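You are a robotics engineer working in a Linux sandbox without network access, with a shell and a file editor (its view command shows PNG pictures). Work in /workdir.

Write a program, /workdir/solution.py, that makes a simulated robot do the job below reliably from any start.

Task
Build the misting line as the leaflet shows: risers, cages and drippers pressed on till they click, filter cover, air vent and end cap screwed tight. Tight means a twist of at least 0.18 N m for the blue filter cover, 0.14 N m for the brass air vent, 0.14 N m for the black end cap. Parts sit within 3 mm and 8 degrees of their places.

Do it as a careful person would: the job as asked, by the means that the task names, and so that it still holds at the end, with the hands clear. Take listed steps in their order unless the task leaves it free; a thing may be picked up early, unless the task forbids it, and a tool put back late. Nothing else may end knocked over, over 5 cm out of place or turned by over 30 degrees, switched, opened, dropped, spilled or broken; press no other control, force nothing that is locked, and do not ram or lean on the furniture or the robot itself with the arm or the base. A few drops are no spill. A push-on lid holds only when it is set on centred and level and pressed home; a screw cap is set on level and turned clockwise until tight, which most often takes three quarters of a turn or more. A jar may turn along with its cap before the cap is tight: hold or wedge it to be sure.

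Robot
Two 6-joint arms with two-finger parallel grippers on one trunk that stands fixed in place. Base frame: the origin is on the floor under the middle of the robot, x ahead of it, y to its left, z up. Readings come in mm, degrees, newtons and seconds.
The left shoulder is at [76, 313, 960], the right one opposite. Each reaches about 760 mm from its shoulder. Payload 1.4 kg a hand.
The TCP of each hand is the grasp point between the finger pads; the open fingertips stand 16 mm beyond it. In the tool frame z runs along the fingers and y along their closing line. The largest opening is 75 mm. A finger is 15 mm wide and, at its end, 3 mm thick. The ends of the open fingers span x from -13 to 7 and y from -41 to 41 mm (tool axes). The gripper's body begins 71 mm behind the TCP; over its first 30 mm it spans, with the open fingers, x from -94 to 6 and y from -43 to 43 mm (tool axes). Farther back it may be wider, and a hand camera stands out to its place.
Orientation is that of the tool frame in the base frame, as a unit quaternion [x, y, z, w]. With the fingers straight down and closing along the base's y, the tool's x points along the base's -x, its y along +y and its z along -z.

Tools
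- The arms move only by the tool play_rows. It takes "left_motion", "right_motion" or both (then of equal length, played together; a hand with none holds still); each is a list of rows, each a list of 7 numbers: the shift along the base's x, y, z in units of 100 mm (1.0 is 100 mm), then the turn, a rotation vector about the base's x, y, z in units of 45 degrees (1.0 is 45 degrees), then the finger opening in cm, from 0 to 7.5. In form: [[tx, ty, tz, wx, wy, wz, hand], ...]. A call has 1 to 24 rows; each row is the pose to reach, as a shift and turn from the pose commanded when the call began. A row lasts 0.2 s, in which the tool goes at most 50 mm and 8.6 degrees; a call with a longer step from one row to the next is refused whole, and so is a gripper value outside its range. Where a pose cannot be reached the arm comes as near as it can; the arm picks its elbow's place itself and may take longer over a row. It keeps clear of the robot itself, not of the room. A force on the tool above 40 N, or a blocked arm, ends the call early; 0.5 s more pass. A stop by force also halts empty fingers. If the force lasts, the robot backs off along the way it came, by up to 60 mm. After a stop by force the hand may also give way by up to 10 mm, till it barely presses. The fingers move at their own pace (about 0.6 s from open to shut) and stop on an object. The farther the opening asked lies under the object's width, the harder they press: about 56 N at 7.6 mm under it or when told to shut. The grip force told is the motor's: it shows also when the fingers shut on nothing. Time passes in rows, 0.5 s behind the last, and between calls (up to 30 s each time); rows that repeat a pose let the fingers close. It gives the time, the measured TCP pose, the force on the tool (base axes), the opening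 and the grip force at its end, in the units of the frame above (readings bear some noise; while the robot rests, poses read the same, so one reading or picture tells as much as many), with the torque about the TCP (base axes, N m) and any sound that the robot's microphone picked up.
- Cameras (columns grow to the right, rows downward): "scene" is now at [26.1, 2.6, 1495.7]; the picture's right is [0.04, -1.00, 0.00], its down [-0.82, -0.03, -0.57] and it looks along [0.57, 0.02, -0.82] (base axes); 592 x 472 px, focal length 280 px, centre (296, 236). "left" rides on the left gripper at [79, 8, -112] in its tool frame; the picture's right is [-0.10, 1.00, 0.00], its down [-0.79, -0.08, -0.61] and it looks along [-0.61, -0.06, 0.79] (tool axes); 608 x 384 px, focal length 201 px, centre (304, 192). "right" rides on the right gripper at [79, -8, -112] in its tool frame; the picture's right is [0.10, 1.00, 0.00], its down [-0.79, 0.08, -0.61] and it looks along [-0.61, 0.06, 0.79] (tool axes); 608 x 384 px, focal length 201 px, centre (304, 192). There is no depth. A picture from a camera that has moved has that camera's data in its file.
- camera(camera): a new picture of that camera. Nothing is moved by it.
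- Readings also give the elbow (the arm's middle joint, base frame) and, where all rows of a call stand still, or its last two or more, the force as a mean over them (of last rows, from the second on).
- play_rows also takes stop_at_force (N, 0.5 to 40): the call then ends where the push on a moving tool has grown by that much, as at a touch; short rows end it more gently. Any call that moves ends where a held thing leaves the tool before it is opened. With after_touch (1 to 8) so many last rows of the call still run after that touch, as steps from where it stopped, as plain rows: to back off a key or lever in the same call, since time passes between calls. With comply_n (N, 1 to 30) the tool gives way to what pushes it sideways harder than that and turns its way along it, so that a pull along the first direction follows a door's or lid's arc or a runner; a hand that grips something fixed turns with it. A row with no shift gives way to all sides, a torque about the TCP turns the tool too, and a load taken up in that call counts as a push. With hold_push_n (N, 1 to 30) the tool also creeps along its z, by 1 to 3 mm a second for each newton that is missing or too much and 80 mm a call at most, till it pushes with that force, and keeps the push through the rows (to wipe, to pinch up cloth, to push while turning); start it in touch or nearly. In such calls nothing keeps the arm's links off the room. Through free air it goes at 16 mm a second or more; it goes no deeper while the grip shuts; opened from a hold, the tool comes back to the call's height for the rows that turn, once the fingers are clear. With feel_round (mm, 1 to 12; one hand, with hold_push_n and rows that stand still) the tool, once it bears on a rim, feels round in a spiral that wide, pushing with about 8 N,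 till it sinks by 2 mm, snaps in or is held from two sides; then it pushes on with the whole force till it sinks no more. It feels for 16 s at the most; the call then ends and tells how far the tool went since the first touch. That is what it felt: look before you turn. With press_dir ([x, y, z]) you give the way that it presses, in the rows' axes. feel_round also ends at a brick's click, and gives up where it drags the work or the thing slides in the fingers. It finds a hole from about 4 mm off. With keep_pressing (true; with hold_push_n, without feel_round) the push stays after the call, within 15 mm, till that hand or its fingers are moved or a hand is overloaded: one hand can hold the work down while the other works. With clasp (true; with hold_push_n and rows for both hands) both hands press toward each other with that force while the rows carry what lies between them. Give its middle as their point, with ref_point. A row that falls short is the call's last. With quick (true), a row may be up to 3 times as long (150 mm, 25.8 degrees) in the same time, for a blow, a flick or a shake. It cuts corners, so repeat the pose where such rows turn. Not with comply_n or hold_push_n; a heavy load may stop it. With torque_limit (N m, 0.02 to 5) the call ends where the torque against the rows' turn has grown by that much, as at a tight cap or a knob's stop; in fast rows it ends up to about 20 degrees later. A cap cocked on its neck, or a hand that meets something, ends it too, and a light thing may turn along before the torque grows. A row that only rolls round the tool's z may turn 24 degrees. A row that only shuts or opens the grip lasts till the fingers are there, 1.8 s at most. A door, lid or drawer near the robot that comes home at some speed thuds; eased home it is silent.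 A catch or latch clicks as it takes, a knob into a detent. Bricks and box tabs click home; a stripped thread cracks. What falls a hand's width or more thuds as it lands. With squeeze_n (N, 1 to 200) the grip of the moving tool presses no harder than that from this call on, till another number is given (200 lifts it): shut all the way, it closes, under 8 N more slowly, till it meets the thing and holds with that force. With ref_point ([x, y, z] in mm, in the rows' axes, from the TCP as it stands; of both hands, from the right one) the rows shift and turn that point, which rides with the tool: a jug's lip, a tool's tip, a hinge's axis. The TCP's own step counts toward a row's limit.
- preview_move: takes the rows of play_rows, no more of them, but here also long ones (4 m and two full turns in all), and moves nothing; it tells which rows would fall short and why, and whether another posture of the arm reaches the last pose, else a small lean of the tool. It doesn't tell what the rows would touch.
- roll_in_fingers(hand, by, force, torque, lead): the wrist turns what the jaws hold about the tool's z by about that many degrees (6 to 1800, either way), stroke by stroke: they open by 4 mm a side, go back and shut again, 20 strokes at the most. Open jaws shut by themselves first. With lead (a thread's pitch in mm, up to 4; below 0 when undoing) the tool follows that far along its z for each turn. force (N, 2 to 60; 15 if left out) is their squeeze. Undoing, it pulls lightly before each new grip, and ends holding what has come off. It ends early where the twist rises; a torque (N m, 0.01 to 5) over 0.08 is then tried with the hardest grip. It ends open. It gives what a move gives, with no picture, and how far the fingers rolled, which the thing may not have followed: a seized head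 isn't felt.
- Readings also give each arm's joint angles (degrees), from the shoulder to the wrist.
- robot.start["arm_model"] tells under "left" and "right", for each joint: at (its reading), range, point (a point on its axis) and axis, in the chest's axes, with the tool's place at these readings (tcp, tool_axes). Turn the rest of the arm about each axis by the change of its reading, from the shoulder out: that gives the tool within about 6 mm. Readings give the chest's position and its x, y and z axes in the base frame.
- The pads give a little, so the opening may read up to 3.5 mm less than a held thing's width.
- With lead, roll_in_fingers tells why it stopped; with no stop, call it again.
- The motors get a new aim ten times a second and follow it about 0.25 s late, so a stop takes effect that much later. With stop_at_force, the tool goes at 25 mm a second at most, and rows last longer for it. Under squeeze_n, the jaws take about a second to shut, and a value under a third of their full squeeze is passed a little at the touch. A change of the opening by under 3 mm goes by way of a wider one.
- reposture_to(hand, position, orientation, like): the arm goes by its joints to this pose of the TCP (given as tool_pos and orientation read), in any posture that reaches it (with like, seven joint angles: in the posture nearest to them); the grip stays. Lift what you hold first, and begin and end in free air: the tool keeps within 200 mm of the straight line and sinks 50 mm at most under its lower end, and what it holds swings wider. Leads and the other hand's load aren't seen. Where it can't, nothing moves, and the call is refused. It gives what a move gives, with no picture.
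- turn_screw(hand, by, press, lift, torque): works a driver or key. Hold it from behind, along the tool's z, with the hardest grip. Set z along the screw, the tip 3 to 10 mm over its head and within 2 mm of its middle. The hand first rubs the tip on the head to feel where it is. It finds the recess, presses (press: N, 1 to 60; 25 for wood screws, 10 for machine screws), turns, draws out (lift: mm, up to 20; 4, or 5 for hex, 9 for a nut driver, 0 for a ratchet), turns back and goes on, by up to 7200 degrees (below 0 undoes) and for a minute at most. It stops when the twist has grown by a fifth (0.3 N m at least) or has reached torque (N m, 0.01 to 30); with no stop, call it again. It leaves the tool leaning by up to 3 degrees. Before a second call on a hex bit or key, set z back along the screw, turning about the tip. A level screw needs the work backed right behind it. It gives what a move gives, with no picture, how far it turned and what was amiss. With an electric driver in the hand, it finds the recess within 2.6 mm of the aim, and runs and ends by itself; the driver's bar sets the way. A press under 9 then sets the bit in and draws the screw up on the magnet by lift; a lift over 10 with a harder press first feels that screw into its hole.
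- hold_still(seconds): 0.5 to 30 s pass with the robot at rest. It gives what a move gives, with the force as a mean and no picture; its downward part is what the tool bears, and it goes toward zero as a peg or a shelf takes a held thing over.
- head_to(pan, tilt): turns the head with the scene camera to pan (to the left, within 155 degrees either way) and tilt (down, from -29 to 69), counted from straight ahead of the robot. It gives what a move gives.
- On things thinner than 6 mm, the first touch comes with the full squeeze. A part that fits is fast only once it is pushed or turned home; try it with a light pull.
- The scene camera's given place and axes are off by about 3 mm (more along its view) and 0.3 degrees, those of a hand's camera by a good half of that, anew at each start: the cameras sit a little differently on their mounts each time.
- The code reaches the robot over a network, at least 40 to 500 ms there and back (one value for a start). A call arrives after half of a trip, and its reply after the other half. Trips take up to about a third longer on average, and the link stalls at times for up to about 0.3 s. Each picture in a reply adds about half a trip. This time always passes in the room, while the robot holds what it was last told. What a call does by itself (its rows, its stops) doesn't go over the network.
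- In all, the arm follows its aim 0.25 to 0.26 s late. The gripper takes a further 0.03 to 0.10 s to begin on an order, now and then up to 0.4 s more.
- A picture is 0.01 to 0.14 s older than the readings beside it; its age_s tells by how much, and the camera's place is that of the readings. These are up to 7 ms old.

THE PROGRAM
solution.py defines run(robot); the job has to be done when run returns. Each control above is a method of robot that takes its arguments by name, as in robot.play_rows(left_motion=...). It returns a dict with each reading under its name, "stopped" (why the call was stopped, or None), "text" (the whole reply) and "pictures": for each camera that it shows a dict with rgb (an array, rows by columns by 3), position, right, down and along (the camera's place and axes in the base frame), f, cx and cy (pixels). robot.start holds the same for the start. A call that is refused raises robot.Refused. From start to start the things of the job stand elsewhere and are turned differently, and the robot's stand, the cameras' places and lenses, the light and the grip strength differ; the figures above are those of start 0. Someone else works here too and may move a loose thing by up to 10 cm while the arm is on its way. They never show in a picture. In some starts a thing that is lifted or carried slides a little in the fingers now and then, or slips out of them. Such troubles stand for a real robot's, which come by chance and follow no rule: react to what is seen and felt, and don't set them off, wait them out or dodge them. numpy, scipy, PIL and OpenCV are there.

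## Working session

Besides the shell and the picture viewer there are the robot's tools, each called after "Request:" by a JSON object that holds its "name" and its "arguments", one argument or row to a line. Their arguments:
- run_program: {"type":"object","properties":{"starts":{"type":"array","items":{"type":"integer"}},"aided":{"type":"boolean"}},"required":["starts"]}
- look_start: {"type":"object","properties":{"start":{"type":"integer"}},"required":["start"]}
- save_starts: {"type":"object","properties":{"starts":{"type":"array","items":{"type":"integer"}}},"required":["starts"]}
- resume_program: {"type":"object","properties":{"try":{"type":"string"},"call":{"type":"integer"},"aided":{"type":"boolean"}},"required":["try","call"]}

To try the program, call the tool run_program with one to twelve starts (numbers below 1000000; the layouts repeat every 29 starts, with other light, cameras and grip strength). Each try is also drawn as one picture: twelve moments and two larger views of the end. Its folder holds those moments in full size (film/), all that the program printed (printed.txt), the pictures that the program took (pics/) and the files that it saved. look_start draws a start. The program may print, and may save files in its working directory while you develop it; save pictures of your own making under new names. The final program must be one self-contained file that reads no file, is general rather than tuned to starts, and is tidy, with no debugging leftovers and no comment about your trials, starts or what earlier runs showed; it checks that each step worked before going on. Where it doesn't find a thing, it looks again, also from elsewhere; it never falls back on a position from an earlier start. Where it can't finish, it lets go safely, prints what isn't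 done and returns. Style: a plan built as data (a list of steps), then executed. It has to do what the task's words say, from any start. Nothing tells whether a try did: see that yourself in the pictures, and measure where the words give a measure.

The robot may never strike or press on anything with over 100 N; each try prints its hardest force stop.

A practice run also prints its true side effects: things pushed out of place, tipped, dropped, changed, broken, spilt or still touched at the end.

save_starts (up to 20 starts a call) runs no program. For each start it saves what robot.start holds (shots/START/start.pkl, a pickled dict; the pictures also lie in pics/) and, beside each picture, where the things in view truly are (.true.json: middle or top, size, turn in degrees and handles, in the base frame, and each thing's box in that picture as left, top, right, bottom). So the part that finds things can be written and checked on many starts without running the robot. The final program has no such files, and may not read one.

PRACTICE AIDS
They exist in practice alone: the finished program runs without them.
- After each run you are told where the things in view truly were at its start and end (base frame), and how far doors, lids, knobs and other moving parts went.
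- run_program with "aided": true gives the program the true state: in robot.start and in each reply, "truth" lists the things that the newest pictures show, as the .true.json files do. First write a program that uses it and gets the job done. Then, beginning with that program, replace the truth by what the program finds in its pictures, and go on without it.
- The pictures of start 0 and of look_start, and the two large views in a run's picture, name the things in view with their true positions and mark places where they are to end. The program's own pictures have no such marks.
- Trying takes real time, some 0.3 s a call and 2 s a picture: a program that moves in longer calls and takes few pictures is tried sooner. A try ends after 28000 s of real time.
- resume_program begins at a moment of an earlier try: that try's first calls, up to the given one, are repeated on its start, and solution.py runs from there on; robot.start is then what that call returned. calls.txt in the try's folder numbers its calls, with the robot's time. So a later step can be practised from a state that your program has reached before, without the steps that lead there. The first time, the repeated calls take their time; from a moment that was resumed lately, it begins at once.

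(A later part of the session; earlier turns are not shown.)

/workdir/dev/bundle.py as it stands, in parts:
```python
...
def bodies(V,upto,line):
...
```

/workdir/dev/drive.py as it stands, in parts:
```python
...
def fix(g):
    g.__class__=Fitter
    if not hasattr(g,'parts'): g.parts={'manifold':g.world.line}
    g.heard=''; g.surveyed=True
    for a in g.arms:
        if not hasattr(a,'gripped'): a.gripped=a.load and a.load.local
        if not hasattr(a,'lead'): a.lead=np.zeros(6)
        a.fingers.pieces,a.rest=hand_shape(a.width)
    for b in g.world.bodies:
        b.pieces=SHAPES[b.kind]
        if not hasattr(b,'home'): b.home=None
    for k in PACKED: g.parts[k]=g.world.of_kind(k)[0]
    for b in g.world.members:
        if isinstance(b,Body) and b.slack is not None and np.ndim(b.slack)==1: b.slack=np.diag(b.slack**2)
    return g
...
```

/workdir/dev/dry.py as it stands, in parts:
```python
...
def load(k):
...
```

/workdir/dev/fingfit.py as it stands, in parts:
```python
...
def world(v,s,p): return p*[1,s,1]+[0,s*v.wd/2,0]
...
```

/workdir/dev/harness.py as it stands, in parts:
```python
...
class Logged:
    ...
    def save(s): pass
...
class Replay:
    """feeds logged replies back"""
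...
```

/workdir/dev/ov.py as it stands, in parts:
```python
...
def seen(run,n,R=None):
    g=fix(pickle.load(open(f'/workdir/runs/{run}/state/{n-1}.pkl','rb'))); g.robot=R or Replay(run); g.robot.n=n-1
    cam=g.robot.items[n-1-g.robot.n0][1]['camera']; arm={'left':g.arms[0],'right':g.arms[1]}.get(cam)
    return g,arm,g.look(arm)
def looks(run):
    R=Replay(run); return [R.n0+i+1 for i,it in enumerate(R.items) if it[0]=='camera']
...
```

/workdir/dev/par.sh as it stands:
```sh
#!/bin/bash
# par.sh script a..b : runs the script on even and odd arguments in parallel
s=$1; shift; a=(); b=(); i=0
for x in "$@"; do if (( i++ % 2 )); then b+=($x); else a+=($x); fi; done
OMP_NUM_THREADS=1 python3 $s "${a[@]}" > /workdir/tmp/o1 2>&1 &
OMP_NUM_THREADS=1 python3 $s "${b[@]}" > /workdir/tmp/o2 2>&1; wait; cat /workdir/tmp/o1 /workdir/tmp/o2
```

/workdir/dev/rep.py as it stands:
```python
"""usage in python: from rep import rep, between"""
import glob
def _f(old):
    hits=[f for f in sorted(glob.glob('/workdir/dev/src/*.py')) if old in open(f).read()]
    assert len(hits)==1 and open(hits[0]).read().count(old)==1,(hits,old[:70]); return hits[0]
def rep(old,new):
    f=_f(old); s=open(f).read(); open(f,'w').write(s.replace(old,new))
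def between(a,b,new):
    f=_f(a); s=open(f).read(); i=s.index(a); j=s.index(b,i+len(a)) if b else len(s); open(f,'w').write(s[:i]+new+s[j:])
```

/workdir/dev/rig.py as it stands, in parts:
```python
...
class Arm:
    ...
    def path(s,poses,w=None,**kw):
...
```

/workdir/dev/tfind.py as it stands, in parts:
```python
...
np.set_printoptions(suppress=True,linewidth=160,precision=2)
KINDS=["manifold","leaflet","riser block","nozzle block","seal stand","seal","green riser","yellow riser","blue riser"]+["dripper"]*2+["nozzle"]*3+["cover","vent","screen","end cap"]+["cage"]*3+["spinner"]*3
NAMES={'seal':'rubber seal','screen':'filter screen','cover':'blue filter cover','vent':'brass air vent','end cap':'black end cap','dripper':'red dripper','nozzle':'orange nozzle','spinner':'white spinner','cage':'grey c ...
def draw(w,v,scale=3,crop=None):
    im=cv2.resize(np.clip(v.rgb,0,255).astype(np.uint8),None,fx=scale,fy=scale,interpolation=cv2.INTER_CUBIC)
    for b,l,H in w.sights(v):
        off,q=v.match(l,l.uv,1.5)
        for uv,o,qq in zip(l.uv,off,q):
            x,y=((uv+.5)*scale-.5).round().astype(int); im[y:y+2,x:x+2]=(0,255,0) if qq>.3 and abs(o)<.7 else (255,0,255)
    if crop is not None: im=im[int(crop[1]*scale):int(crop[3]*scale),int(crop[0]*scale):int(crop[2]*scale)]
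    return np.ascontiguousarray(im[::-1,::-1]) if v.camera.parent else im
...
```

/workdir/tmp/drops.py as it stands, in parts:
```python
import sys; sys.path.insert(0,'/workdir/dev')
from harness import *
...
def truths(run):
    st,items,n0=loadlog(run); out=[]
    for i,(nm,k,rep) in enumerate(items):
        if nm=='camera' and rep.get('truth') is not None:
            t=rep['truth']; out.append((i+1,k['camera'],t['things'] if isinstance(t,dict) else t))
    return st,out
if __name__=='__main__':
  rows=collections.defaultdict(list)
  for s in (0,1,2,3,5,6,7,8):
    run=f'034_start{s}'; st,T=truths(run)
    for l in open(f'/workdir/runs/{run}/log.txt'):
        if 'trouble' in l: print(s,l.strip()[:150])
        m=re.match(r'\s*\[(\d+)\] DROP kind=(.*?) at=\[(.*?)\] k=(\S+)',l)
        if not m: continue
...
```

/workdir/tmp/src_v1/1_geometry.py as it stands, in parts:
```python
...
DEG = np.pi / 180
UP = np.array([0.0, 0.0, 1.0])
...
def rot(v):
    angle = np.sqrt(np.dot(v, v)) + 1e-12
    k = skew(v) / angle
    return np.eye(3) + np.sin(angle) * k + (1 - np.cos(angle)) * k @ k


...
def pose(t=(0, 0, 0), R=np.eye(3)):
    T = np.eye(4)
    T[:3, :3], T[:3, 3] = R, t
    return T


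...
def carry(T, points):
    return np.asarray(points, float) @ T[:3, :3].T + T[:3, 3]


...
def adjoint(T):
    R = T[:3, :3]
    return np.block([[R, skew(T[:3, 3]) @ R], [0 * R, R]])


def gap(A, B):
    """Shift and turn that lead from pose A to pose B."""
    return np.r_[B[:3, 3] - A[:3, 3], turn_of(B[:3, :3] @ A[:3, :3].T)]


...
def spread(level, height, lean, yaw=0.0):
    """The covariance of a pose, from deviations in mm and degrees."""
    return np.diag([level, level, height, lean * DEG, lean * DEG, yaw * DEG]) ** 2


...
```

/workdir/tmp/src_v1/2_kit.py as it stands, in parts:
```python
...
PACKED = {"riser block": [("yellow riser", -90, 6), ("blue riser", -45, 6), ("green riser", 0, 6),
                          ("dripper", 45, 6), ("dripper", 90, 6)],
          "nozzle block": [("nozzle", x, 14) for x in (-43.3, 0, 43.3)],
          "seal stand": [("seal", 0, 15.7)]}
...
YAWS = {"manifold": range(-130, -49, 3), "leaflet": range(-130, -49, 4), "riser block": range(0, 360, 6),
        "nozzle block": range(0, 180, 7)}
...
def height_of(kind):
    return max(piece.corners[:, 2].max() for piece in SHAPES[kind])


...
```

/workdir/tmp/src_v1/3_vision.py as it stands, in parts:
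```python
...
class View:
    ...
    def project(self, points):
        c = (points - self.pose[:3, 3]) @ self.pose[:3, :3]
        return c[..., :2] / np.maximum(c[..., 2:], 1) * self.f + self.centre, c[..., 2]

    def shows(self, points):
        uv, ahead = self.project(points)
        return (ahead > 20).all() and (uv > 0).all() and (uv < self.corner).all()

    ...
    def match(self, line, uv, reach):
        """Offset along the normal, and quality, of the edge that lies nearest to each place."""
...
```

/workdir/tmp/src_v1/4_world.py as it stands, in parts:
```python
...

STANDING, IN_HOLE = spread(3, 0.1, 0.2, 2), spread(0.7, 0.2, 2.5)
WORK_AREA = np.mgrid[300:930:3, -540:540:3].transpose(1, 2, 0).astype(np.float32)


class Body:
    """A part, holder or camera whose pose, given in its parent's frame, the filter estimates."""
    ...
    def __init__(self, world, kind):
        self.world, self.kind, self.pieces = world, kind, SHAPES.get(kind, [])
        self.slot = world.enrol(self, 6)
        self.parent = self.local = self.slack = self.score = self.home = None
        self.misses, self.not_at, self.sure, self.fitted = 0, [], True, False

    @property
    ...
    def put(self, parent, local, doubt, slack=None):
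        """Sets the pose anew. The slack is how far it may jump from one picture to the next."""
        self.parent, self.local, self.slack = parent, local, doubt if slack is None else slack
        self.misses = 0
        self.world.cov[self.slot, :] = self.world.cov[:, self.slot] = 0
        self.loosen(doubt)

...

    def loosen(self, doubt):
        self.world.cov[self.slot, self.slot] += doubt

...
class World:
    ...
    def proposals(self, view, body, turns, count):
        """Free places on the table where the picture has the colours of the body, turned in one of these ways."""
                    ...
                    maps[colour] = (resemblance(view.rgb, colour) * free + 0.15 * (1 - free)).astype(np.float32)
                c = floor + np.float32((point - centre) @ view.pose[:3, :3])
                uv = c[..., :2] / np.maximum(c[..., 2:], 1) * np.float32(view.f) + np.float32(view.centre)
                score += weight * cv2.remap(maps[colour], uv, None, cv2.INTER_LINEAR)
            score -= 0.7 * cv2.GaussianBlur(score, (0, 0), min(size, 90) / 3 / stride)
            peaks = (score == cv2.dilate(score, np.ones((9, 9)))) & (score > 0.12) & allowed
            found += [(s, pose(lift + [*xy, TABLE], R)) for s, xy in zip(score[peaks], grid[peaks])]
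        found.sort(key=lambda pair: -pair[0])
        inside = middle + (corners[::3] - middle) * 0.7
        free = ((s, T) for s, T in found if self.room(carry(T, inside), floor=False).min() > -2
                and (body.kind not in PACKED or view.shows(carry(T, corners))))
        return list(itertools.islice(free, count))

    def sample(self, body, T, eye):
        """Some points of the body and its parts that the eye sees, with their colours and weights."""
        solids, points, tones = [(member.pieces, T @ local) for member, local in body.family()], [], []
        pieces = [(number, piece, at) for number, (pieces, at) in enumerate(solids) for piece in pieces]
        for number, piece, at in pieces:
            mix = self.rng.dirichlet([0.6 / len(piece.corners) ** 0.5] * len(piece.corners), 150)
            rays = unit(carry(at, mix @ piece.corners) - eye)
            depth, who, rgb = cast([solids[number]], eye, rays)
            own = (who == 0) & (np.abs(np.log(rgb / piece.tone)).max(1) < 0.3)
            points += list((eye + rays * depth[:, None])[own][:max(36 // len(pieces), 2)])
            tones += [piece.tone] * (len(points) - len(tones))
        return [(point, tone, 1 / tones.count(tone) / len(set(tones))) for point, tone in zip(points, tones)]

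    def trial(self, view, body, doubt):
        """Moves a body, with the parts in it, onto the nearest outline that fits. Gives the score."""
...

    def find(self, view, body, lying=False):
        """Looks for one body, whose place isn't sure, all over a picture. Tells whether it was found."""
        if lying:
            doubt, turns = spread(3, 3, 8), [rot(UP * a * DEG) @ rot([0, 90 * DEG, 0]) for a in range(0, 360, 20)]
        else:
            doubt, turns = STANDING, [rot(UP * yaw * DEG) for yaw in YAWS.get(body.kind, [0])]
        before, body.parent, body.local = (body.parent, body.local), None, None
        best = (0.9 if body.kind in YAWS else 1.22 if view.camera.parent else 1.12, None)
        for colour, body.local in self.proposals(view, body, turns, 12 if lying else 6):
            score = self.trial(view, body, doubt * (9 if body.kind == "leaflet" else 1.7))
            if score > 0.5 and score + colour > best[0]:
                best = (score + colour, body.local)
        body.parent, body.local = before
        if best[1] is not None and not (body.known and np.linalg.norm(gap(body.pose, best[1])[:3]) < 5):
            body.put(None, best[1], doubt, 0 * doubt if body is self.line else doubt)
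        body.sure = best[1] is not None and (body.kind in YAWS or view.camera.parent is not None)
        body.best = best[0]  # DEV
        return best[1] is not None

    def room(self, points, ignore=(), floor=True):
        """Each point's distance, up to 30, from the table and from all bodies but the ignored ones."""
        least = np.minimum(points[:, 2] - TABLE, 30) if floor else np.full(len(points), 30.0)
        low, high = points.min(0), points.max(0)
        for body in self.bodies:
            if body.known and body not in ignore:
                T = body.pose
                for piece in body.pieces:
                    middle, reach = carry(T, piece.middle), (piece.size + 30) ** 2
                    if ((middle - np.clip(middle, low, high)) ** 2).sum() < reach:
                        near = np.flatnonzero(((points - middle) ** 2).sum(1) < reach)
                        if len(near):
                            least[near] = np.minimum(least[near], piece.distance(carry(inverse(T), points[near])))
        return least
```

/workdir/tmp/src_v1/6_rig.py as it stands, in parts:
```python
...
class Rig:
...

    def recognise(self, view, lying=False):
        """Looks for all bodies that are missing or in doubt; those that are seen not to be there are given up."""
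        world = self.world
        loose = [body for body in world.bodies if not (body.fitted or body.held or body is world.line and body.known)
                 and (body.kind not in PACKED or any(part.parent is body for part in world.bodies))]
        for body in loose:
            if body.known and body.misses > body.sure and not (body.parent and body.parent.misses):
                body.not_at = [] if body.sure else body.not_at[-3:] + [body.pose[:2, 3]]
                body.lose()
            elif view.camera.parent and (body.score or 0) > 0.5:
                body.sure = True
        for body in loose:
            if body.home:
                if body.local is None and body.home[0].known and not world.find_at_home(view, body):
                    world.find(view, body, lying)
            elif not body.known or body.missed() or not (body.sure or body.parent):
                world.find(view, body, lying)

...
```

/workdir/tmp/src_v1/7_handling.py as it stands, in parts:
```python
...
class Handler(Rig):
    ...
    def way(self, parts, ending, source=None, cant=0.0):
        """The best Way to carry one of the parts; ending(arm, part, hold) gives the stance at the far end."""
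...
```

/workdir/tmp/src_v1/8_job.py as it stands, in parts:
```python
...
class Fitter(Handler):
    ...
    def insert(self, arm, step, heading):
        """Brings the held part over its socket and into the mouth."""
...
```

View /workdir/tmp/a.png

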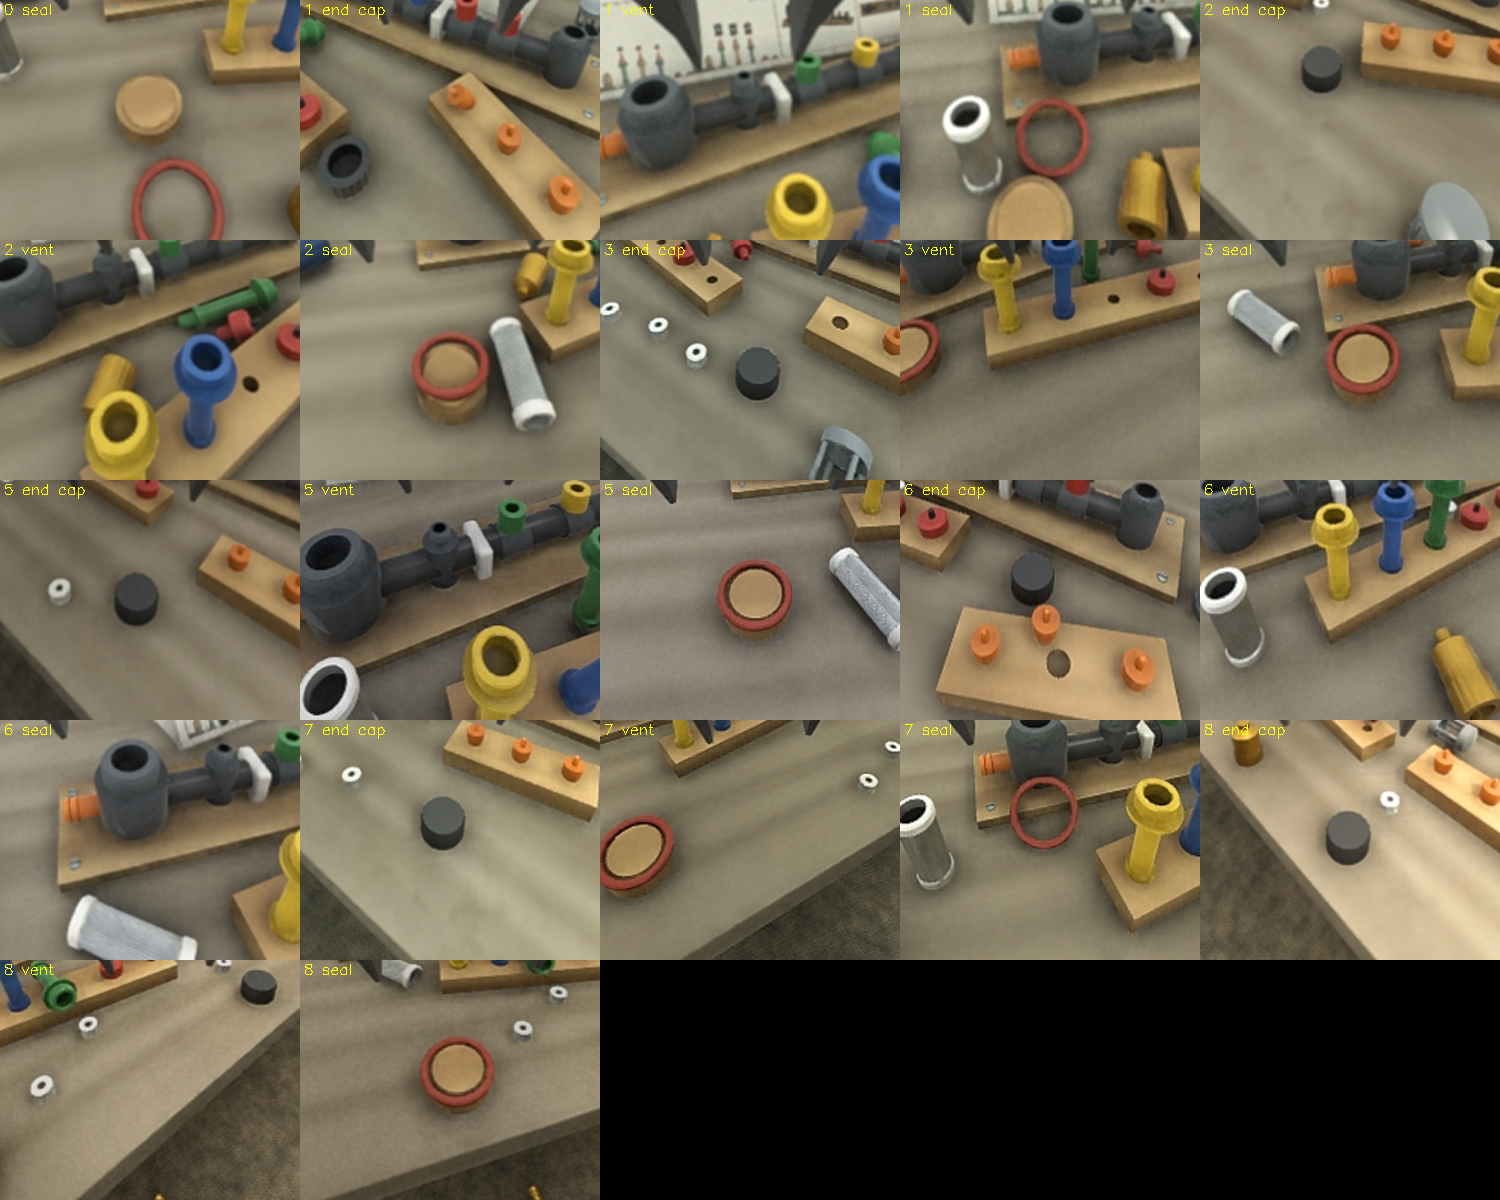

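```bash
cd /workdir/dev
python3 - <<'P'
from rep import rep, between
rep('''STANDING, IN_HOLE = spread(3, 0.1, 0.2, 2), spread(0.7, 0.2, 2.5)
''','''STANDING, IN_HOLE = spread(3, 0.1, 0.2, 2), spread(0.7, 0.2, 2.5)
TUMBLES = [rot(UP * yaw * DEG) @ rot([0, lean * DEG, 0]) for lean, step in
           ((0, 360), (30, 60), (62, 30), (90, 20), (115, 30), (180, 360)) for yaw in range(0, 360, step)]
''')
rep('''        self.misses, self.not_at, self.sure, self.fitted = 0, [], True, False
''','''        self.misses, self.not_at, self.sure, self.fitted, self.astray = 0, [], True, False, False
''')
rep('''    def loosen(self, doubt):
''','''    def middle(self):
        return carry(self.pose, UP * height_of(self.kind) / 2)

    def tumbled(self, share=1.0):
        """The doubt about a part that may lie or lean any way."""
        at_middle = adjoint(pose(UP * height_of(self.kind) / 2))
        return at_middle @ spread(3 * share, 3 * share, 9 * share) @ at_middle.T

    def loosen(self, doubt):
''')
between('''        inside = middle + (corners[::3] - middle) * 0.7
''','''    def sample(self''','''        inside = middle + (corners[::3] - middle) * 0.7
        if body.astray:
            found = ((s, at) for s, T in found for at in (T, self.perched(view, T, corners)) if at is not None)
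        free = ((s, T) for s, T in found if self.room(carry(T, inside), floor=False).min() > -2
                and (body.kind not in PACKED or view.shows(carry(T, corners))))
        return list(itertools.islice(free, count))

    def perched(self, view, T, corners):
        """The pose on top of a holder or the board that looks like T on the table, or None."""
        back = view.pose[:3, 3] - carry(T, corners.mean(0))
        for height in range(24, 3, -2):
            at = pose(back * height / back[2]) @ T
            if self.room(carry(at, corners), floor=False).min() < 1:
                return at if height < 24 else None
        return None

''')
between('''    def find(self, view, body, lying=False):
''','''    def room(self''','''    def find(self, view, body):
        """Looks for one body, whose place isn't sure, all over a picture. Tells whether it was found."""
        doubt, turns, count = STANDING, [rot(UP * yaw * DEG) for yaw in YAWS.get(body.kind, [0])], 6
        if body.astray:
            doubt, turns, count = body.tumbled(), TUMBLES, 70
        before, body.parent, body.local = (body.parent, body.local), None, None
        best = (0.9 if body.kind in YAWS else 1.22 if view.camera.parent else 1.12, None)
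        self.tried = []  # DEV
        for colour, body.local in self.proposals(view, body, turns, count):
            score = self.trial(view, body, doubt * (9 if body.kind == "leaflet" else 1.7))
            self.tried.append((score, colour, body.local))  # DEV
            if score > 0.5 and score + colour > best[0]:
                best = (score + colour, body.local)
        body.best = best[0]  # DEV
        body.parent, body.local = before
        if best[1] is not None and not (body.known and np.linalg.norm(gap(body.pose, best[1])[:3]) < 5):
            body.put(None, best[1], doubt, 0 * doubt if body is self.line else doubt)
        body.sure = best[1] is not None and (body.kind in YAWS or view.camera.parent is not None)
        return best[1] is not None

''')
rep('def recognise(self, view, lying=False):','def recognise(self, view):')
rep('''                    world.find(view, body, lying)
            elif''','''                    world.find(view, body)
            elif''')
rep('''                world.find(view, body, lying)
''','''                world.find(view, body)
''')
P
sed -i "s/        if not hasattr(b,'home'): b.home=None/        if not hasattr(b,'home'): b.home=None\n        if not hasattr(b,'astray'): b.astray=False/" drive.py
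./build.sh
cat > tdrop.py <<'P'
"""tdrop.py run.. : finds the dropped part in the picture taken after each drop; caches the tried candidates"""
import sys; sys.path.insert(0,'/workdir/dev'); sys.path.insert(0,'/workdir/tmp')
from ov import *
from drops import truths
from tfind import NAMES
def cases(s):
    run=f'034_start{s}'; R=Replay(run); st,T=truths(run); L=looks(run)
    for l in open(f'/workdir/runs/{run}/log.txt'):
        m=re.match(r'\s*\[(\d+)\] DROP kind=(.*?) at=\[(.*?)\] k=(\S+)',l)
        if not m: continue
        n,kind,at=int(m[1]),m[2],np.array(m[3].split(),float); name=NAMES.get(kind,kind)
        before=[t for i,c,ts in T if i<n-12 for t in ts if t['name']==name]
        after=[t for i,c,ts in T if i>n for t in ts if t['name']==name]
        new=[t for t in after if all(np.linalg.norm(np.subtract(t['centre'],b['centre']))>7 or abs(t['tilt']-b['tilt'])>20 for b in before)]
        yield run,R,next(i for i in L if i>n),kind,at,(new[0] if new else None)
def add(g,kind):
    b=Body(g.world,kind); b.astray=True; g.world.bodies.append(b); return b
def crop(g,v,c,h=45,size=150):
    c=np.clip(c,h,v.corner-h); sc=size/2/h; box=[c[0]-h,c[1]-h,c[0]+h,c[1]+h]
    return cv2.resize(draw(g.world,v,sc*2,box),(size,size),interpolation=cv2.INTER_AREA)
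if __name__=='__main__':
  for s in sys.argv[1:]:
    ims=[]; out=[]
    for run,R,n,kind,at,t in cases(s):
        g,arm,v=seen(run,n,R); b=add(g,kind); t0=time.time(); ok=g.world.find(v,b); dt=time.time()-t0
        tr=sorted(g.world.tried,key=lambda x:-x[0]-x[1]); h=height_of(kind)/2
        txt=f'{s} {kind:12s} {dt:4.1f}s '+(f"true t{t['tilt']} z{t['centre'][2]-740:.0f} {'' if v.shows(np.array([t['centre']])) else 'OUT'}" if t else 'true ?').ljust(20)
        shown=[]
        for sc,co,T in tr:
            if all(np.linalg.norm(carry(T,UP*h)-carry(S,UP*h))>8 or T[:3,2]@S[:3,2]<.9 for S in shown) and len(shown)<3:
                shown.append(T); txt+=f' | {sc:.2f}+{co:.2f} t{np.degrees(np.arccos(np.clip(T[2,2],-1,1))):.0f} z{carry(T,UP*h)[2]-740:.0f}'+(f" e{np.linalg.norm(carry(T,UP*h)-t['centre']):.0f}" if t else '')
        print(txt,'' if ok else 'NONE',flush=True)
        c=v.project(np.array([b.middle() if ok else t['centre'] if t else np.r_[at[:2],750]]))[0][0]
        ims.append(crop(g,v,c,50 if kind in('cover','screen','green riser') else 32))
    while len(ims)<10: ims.append(0*ims[0])
    np.save(f'/workdir/tmp/td{s}.npy',np.hstack(ims))
P
time ./par.sh tdrop.py 0 1 2 3 5 6 7 8; python3 -c "
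import numpy as np; from PIL import Image
Image.fromarray(np.vstack([np.load(f'/workdir/tmp/td{s}.npy') for s in (0,1,2,3,5,6,7,8)])).save('/workdir/tmp/a.png')"
```

```text
0 cage          5.8s true t90 z15         | 0.64+0.55 t90 z16 e9 | 0.52+0.57 t47 z19 e17 | 0.49+0.55 t171 z7 e13 NONE
0 spinner       4.2s true t180 z5         | 0.88+0.72 t2 z8 e9 | 0.86+0.70 t147 z-4 e16 | 0.84+0.72 t5 z17 e16 
0 nozzle        5.5s true t80 z9          | 0.67+0.67 t61 z9 e8 | 0.64+0.68 t50 z13 e9 | 0.63+0.67 t82 z7 e9 
0 dripper       6.2s true ?               | 0.89+0.46 t6 z26 | 0.86+0.45 t169 z32 | 0.77+0.46 t33 z36 
0 green riser   6.4s true ?               | 0.91+0.77 t0 z51 | 0.59+0.72 t2 z43 | 0.48+0.75 t96 z24 
0 screen        3.7s true ?               | 0.86+0.74 t0 z31 | 0.51+0.80 t38 z40 | 0.57+0.71 t150 z33 
0 cover         6.5s true t93 z27         | 0.73+0.77 t96 z22 e9 | 0.69+0.77 t93 z27 e10 | 0.45+0.77 t67 z21 e7 
0 seal          3.3s true t180 z2         | 0.84+0.76 t32 z1 e9 | 0.81+0.77 t152 z-1 e10 | 0.74+0.77 t167 z6 e9 
2 cage          6.7s true ?               | 0.63+0.58 t1 z17 | 0.65+0.48 t30 z34 | 0.64+0.46 t129 z41 NONE
2 spinner       5.0s true t0 z5           | 0.90+0.71 t1 z-2 e15 | 0.93+0.65 t177 z2 e12 | 0.87+0.70 t36 z-7 e22 
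2 nozzle        5.9s true ?               | 0.44+0.50 t128 z14 | 0.36+0.58 t54 z18 | 0.38+0.55 t80 z12 NONE
2 dripper       5.1s true t90 z12         | 0.74+0.67 t170 z12 e7 | 0.70+0.67 t83 z11 e9 | 0.69+0.67 t115 z10 e7 
2 green riser   6.3s true t85 z12         | 0.39+0.71 t52 z43 e425 | 0.35+0.72 t62 z45 e401 | 0.34+0.72 t5 z32 e383 NONE
2 end cap       5.3s true ?               | 0.83+0.71 t179 z7 | 0.80+0.73 t67 z37 | 0.77+0.75 t104 z7 
2 vent          6.0s true t93 z13         | 0.51+0.64 t87 z9 e9 | 0.46+0.67 t43 z18 e17 | 0.36+0.72 t162 z24 e17 NONE
2 screen        3.3s true t90 z12 OUT     | 0.24+0.80 t24 z26 e284 | 0.27+0.76 t62 z35 e201 | 0.22+0.80 t69 z48 e164 NONE
2 cover         6.6s true t93 z27         | 0.69+0.78 t93 z27 e6 | 0.43+0.79 t73 z37 e13 | 0.42+0.78 t78 z26 e8 
2 seal          2.9s true t11 z19         | 0.81+0.76 t16 z7 e20 | 0.52+0.76 t13 z19 e6 | 0.39+0.77 t85 z44 e26 
5 cage          6.3s true t90 z15         | 0.73+0.58 t107 z2 e411 | 0.65+0.58 t102 z14 e392 | 0.59+0.56 t70 z24 e622 
5 spinner       3.3s true t0 z5           | 0.95+0.66 t3 z-1 e143 | 0.94+0.67 t179 z2 e142 | 0.87+0.67 t149 z-6 e144 
5 nozzle        5.4s true t90 z8          | 0.81+0.68 t170 z17 e205 | 0.74+0.69 t80 z12 e220 | 0.75+0.65 t115 z12 e213 
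5 dripper       6.2s true ?               | 0.80+0.44 t6 z26 | 0.78+0.44 t31 z36 | 0.61+0.44 t65 z24 
5 green riser   6.2s true t0 z44          | 0.76+0.73 t1 z46 e3 | 0.57+0.69 t2 z37 e11 | 0.47+0.74 t38 z47 e24 
5 end cap       5.7s true t0 z9           | 0.93+0.72 t172 z8 e2 | 0.84+0.72 t9 z7 e2 | 0.77+0.73 t51 z7 e2 
5 vent          5.9s true t93 z13 OUT     | 0.43+0.46 t53 z14 e191 | 0.23+0.60 t143 z27 e179 | 0.34+0.48 t39 z23 e185 NONE
5 screen        3.7s true t90 z12 OUT     | 0.77+0.78 t82 z7 e10 | 0.69+0.78 t94 z15 e3 | 0.53+0.76 t15 z21 e19 
5 cover         6.4s true t93 z27         | 0.75+0.74 t93 z26 e3 | 0.66+0.73 t89 z19 e12 | 0.47+0.75 t101 z34 e18 
5 seal          3.0s true ?               | 0.78+0.76 t71 z20 | 0.79+0.73 t175 z20 | 0.72+0.76 t11 z9 
7 cage          6.5s true t90 z15 OUT     | 0.71+0.67 t112 z5 e530 | 0.55+0.70 t99 z8 e520 | 0.62+0.62 t109 z3 e531 
7 spinner       4.6s true t180 z25        | 0.67+0.76 t1 z26 e5 | 0.64+0.73 t180 z31 e10 | 0.55+0.76 t149 z25 e3 
7 nozzle        6.1s true ?               | 0.56+0.48 t101 z30 | 0.61+0.36 t26 z32 | 0.52+0.37 t74 z29 NONE
7 green riser   6.7s true t0 z64          | 0.74+0.74 t0 z64 e4 | 0.62+0.63 t148 z27 e38 | 0.49+0.75 t1 z55 e16 
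7 end cap       5.4s true ?               | 0.83+0.72 t108 z14 | 0.79+0.76 t107 z7 | 0.80+0.73 t81 z14 
7 vent          5.3s true ?               | 0.71+0.47 t70 z2 | 0.62+0.49 t107 z7 | 0.59+0.47 t64 z25 NONE
7 screen        3.4s true ?               | 0.58+0.75 t37 z35 | 0.55+0.75 t147 z36 | 0.53+0.75 t28 z40 
7 cover         5.9s true ?               | 0.48+0.69 t27 z39 | 0.26+0.84 t134 z42 | 0.27+0.83 t80 z21 NONE
7 seal          2.8s true t146 z17        | 0.75+0.58 t2 z1 e507 | 0.63+0.69 t31 z13 e6 | 0.54+0.73 t147 z17 e3 
1 cage          6.0s true t90 z15         | 0.48+0.58 t34 z22 e22 | 0.51+0.54 t29 z3 e19 | 0.52+0.52 t41 z20 e15 NONE
1 spinner       3.6s true ?               | 0.93+0.68 t4 z-2 | 0.91+0.68 t178 z2 | 0.84+0.68 t146 z-7 
1 nozzle        5.4s true t39 z28         | 0.79+0.31 t120 z10 e72 | 0.41+0.45 t127 z13 e263 | 0.32+0.43 t110 z15 e260 NONE
1 dripper       5.9s true ?               | 0.84+0.45 t173 z31 | 0.81+0.45 t0 z26 | 0.65+0.44 t120 z28 
1 green riser   6.2s true t109 z25        | 0.47+0.70 t66 z29 e450 | 0.44+0.71 t136 z29 e18 | 0.45+0.68 t111 z27 e3 NONE
1 end cap       6.2s true ?               | 0.75+0.59 t77 z28 | 0.68+0.66 t83 z33 | 0.64+0.60 t97 z40 
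1 vent          5.4s true ?               | 0.35+0.67 t100 z13 | 0.27+0.74 t12 z23 | 0.31+0.68 t35 z27 NONE
1 screen        3.4s true t0 z35          | 0.75+0.80 t179 z34 e3 | 0.59+0.81 t34 z32 e25 | 0.48+0.80 t115 z27 e57 
1 cover         6.4s true ?               | 0.61+0.79 t93 z26 | 0.52+0.80 t63 z35 | 0.49+0.80 t88 z33 
1 seal          3.0s true t15 z9          | 0.68+0.73 t11 z6 e5 | 0.52+0.72 t128 z7 e3 | 0.59+0.59 t50 z7 e3 
3 cage          6.5s true t90 z15         | 0.60+0.51 t129 z49 e99 | 0.51+0.49 t128 z40 e95 | 0.40+0.60 t83 z20 e17 NONE
3 spinner       3.1s true t0 z5           | 0.96+0.68 t2 z-1 e13 | 0.90+0.66 t34 z-4 e19 | 0.90+0.61 t177 z4 e9 
3 nozzle        5.0s true t90 z8          | 0.77+0.72 t129 z19 e19 | 0.76+0.72 t131 z13 e12 | 0.67+0.72 t143 z9 e8 
3 dripper       5.9s true t90 z12         | 0.78+0.68 t93 z8 e10 | 0.66+0.67 t138 z14 e9 | 0.61+0.68 t41 z15 e8 
3 green riser   6.4s true t0 z44          | 0.73+0.75 t1 z45 e9 | 0.54+0.67 t6 z35 e15 | 0.40+0.74 t1 z58 e23 
3 end cap       5.0s true ?               | 0.86+0.72 t98 z24 | 0.87+0.70 t69 z25 | 0.81+0.73 t106 z6 
3 vent          5.7s true ?               | 0.59+0.59 t84 z12 | 0.58+0.59 t113 z13 | 0.58+0.51 t86 z13 NONE
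3 screen        3.8s true t90 z12         | 0.55+0.73 t87 z9 e8 | 0.49+0.73 t96 z6 e12 | 0.44+0.74 t117 z4 e16 
3 seal          2.7s true ?               | 0.75+0.69 t38 z20 | 0.69+0.70 t2 z17 | 0.65+0.66 t31 z27 
6 cage          6.6s true t180 z21        | 0.58+0.59 t2 z25 e8 | 0.53+0.58 t173 z26 e7 | 0.64+0.43 t20 z23 e5 NONE
6 spinner       4.4s true t0 z25          | 0.91+0.76 t177 z6 e24 | 0.88+0.77 t21 z7 e22 | 0.86+0.72 t61 z9 e21 
6 nozzle        5.5s true t0 z34          | 0.89+0.68 t10 z32 e4 | 0.85+0.67 t127 z11 e36 | 0.85+0.65 t132 z32 e6 
6 dripper       6.0s true ?               | 0.85+0.42 t2 z26 | 0.83+0.42 t172 z31 | 0.74+0.42 t33 z38 
6 green riser   6.6s true ?               | 0.77+0.77 t0 z52 | 0.69+0.75 t4 z46 | 0.52+0.75 t1 z37 
6 end cap       5.3s true ?               | 0.75+0.65 t90 z17 | 0.63+0.65 t118 z12 | 0.60+0.68 t105 z10 
6 vent          6.1s true t93 z13         | 0.57+0.69 t94 z12 e2 | 0.46+0.71 t65 z15 e2 | 0.45+0.70 t83 z10 e11 
6 screen        4.0s true t90 z12         | 0.60+0.74 t87 z3 e13 | 0.58+0.74 t90 z10 e3 | 0.41+0.74 t57 z25 e42 
6 cover         6.0s true t93 z27 OUT     | 0.32+0.58 t70 z27 e29 | 0.44+0.45 t33 z24 e27 | 0.24+0.54 t68 z37 e29 NONE
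6 seal          3.0s true t180 z2 OUT     | 0.80+0.43 t116 z28 e419 | 0.81+0.42 t118 z28 e402 | 0.69+0.37 t175 z2 e539 
8 cage          7.2s true t90 z15         | 0.46+0.55 t80 z11 e8 | 0.45+0.54 t37 z23 e13 | 0.36+0.62 t96 z11 e6 NONE
8 spinner       3.1s true t180 z5         | 0.90+0.69 t2 z5 e4 | 0.81+0.76 t33 z6 e78 | 0.87+0.69 t153 z-2 e8 
8 nozzle        6.2s true t90 z8          | 0.67+0.55 t120 z17 e14 | 0.71+0.48 t81 z12 e7 | 0.67+0.51 t164 z16 e13 NONE
8 dripper       5.7s true t0 z38          | 0.76+0.69 t1 z36 e6 | 0.76+0.67 t112 z13 e32 | 0.68+0.68 t86 z13 e32 
8 green riser   6.2s true t80 z29         | 0.62+0.67 t63 z33 e9 | 0.57+0.68 t66 z15 e19 | 0.44+0.78 t31 z37 e21 
8 end cap       4.9s true t0 z9           | 0.88+0.69 t9 z7 e4 | 0.79+0.69 t73 z6 e5 | 0.75+0.72 t105 z9 e3 
8 vent          5.2s true t93 z-727       | 0.77+0.32 t57 z22 e750 | 0.74+0.32 t121 z13 e742 | 0.76+0.30 t61 z12 e741 NONE
8 screen        3.8s true t90 z12         | 0.74+0.76 t88 z18 e62 | 0.69+0.76 t92 z14 e61 | 0.55+0.76 t90 z8 e10 
8 cover         5.6s true t93 z27         | 0.19+0.75 t20 z39 e72 | 0.20+0.73 t117 z31 e65 | 0.16+0.76 t139 z45 e79 NONE
8 seal          3.0s true ?               | 0.91+0.75 t3 z15 | 0.89+0.72 t179 z21 | 0.83+0.74 t67 z19 
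real	3m33.846s
user	6m56.005s
sys	0m0.648s
```

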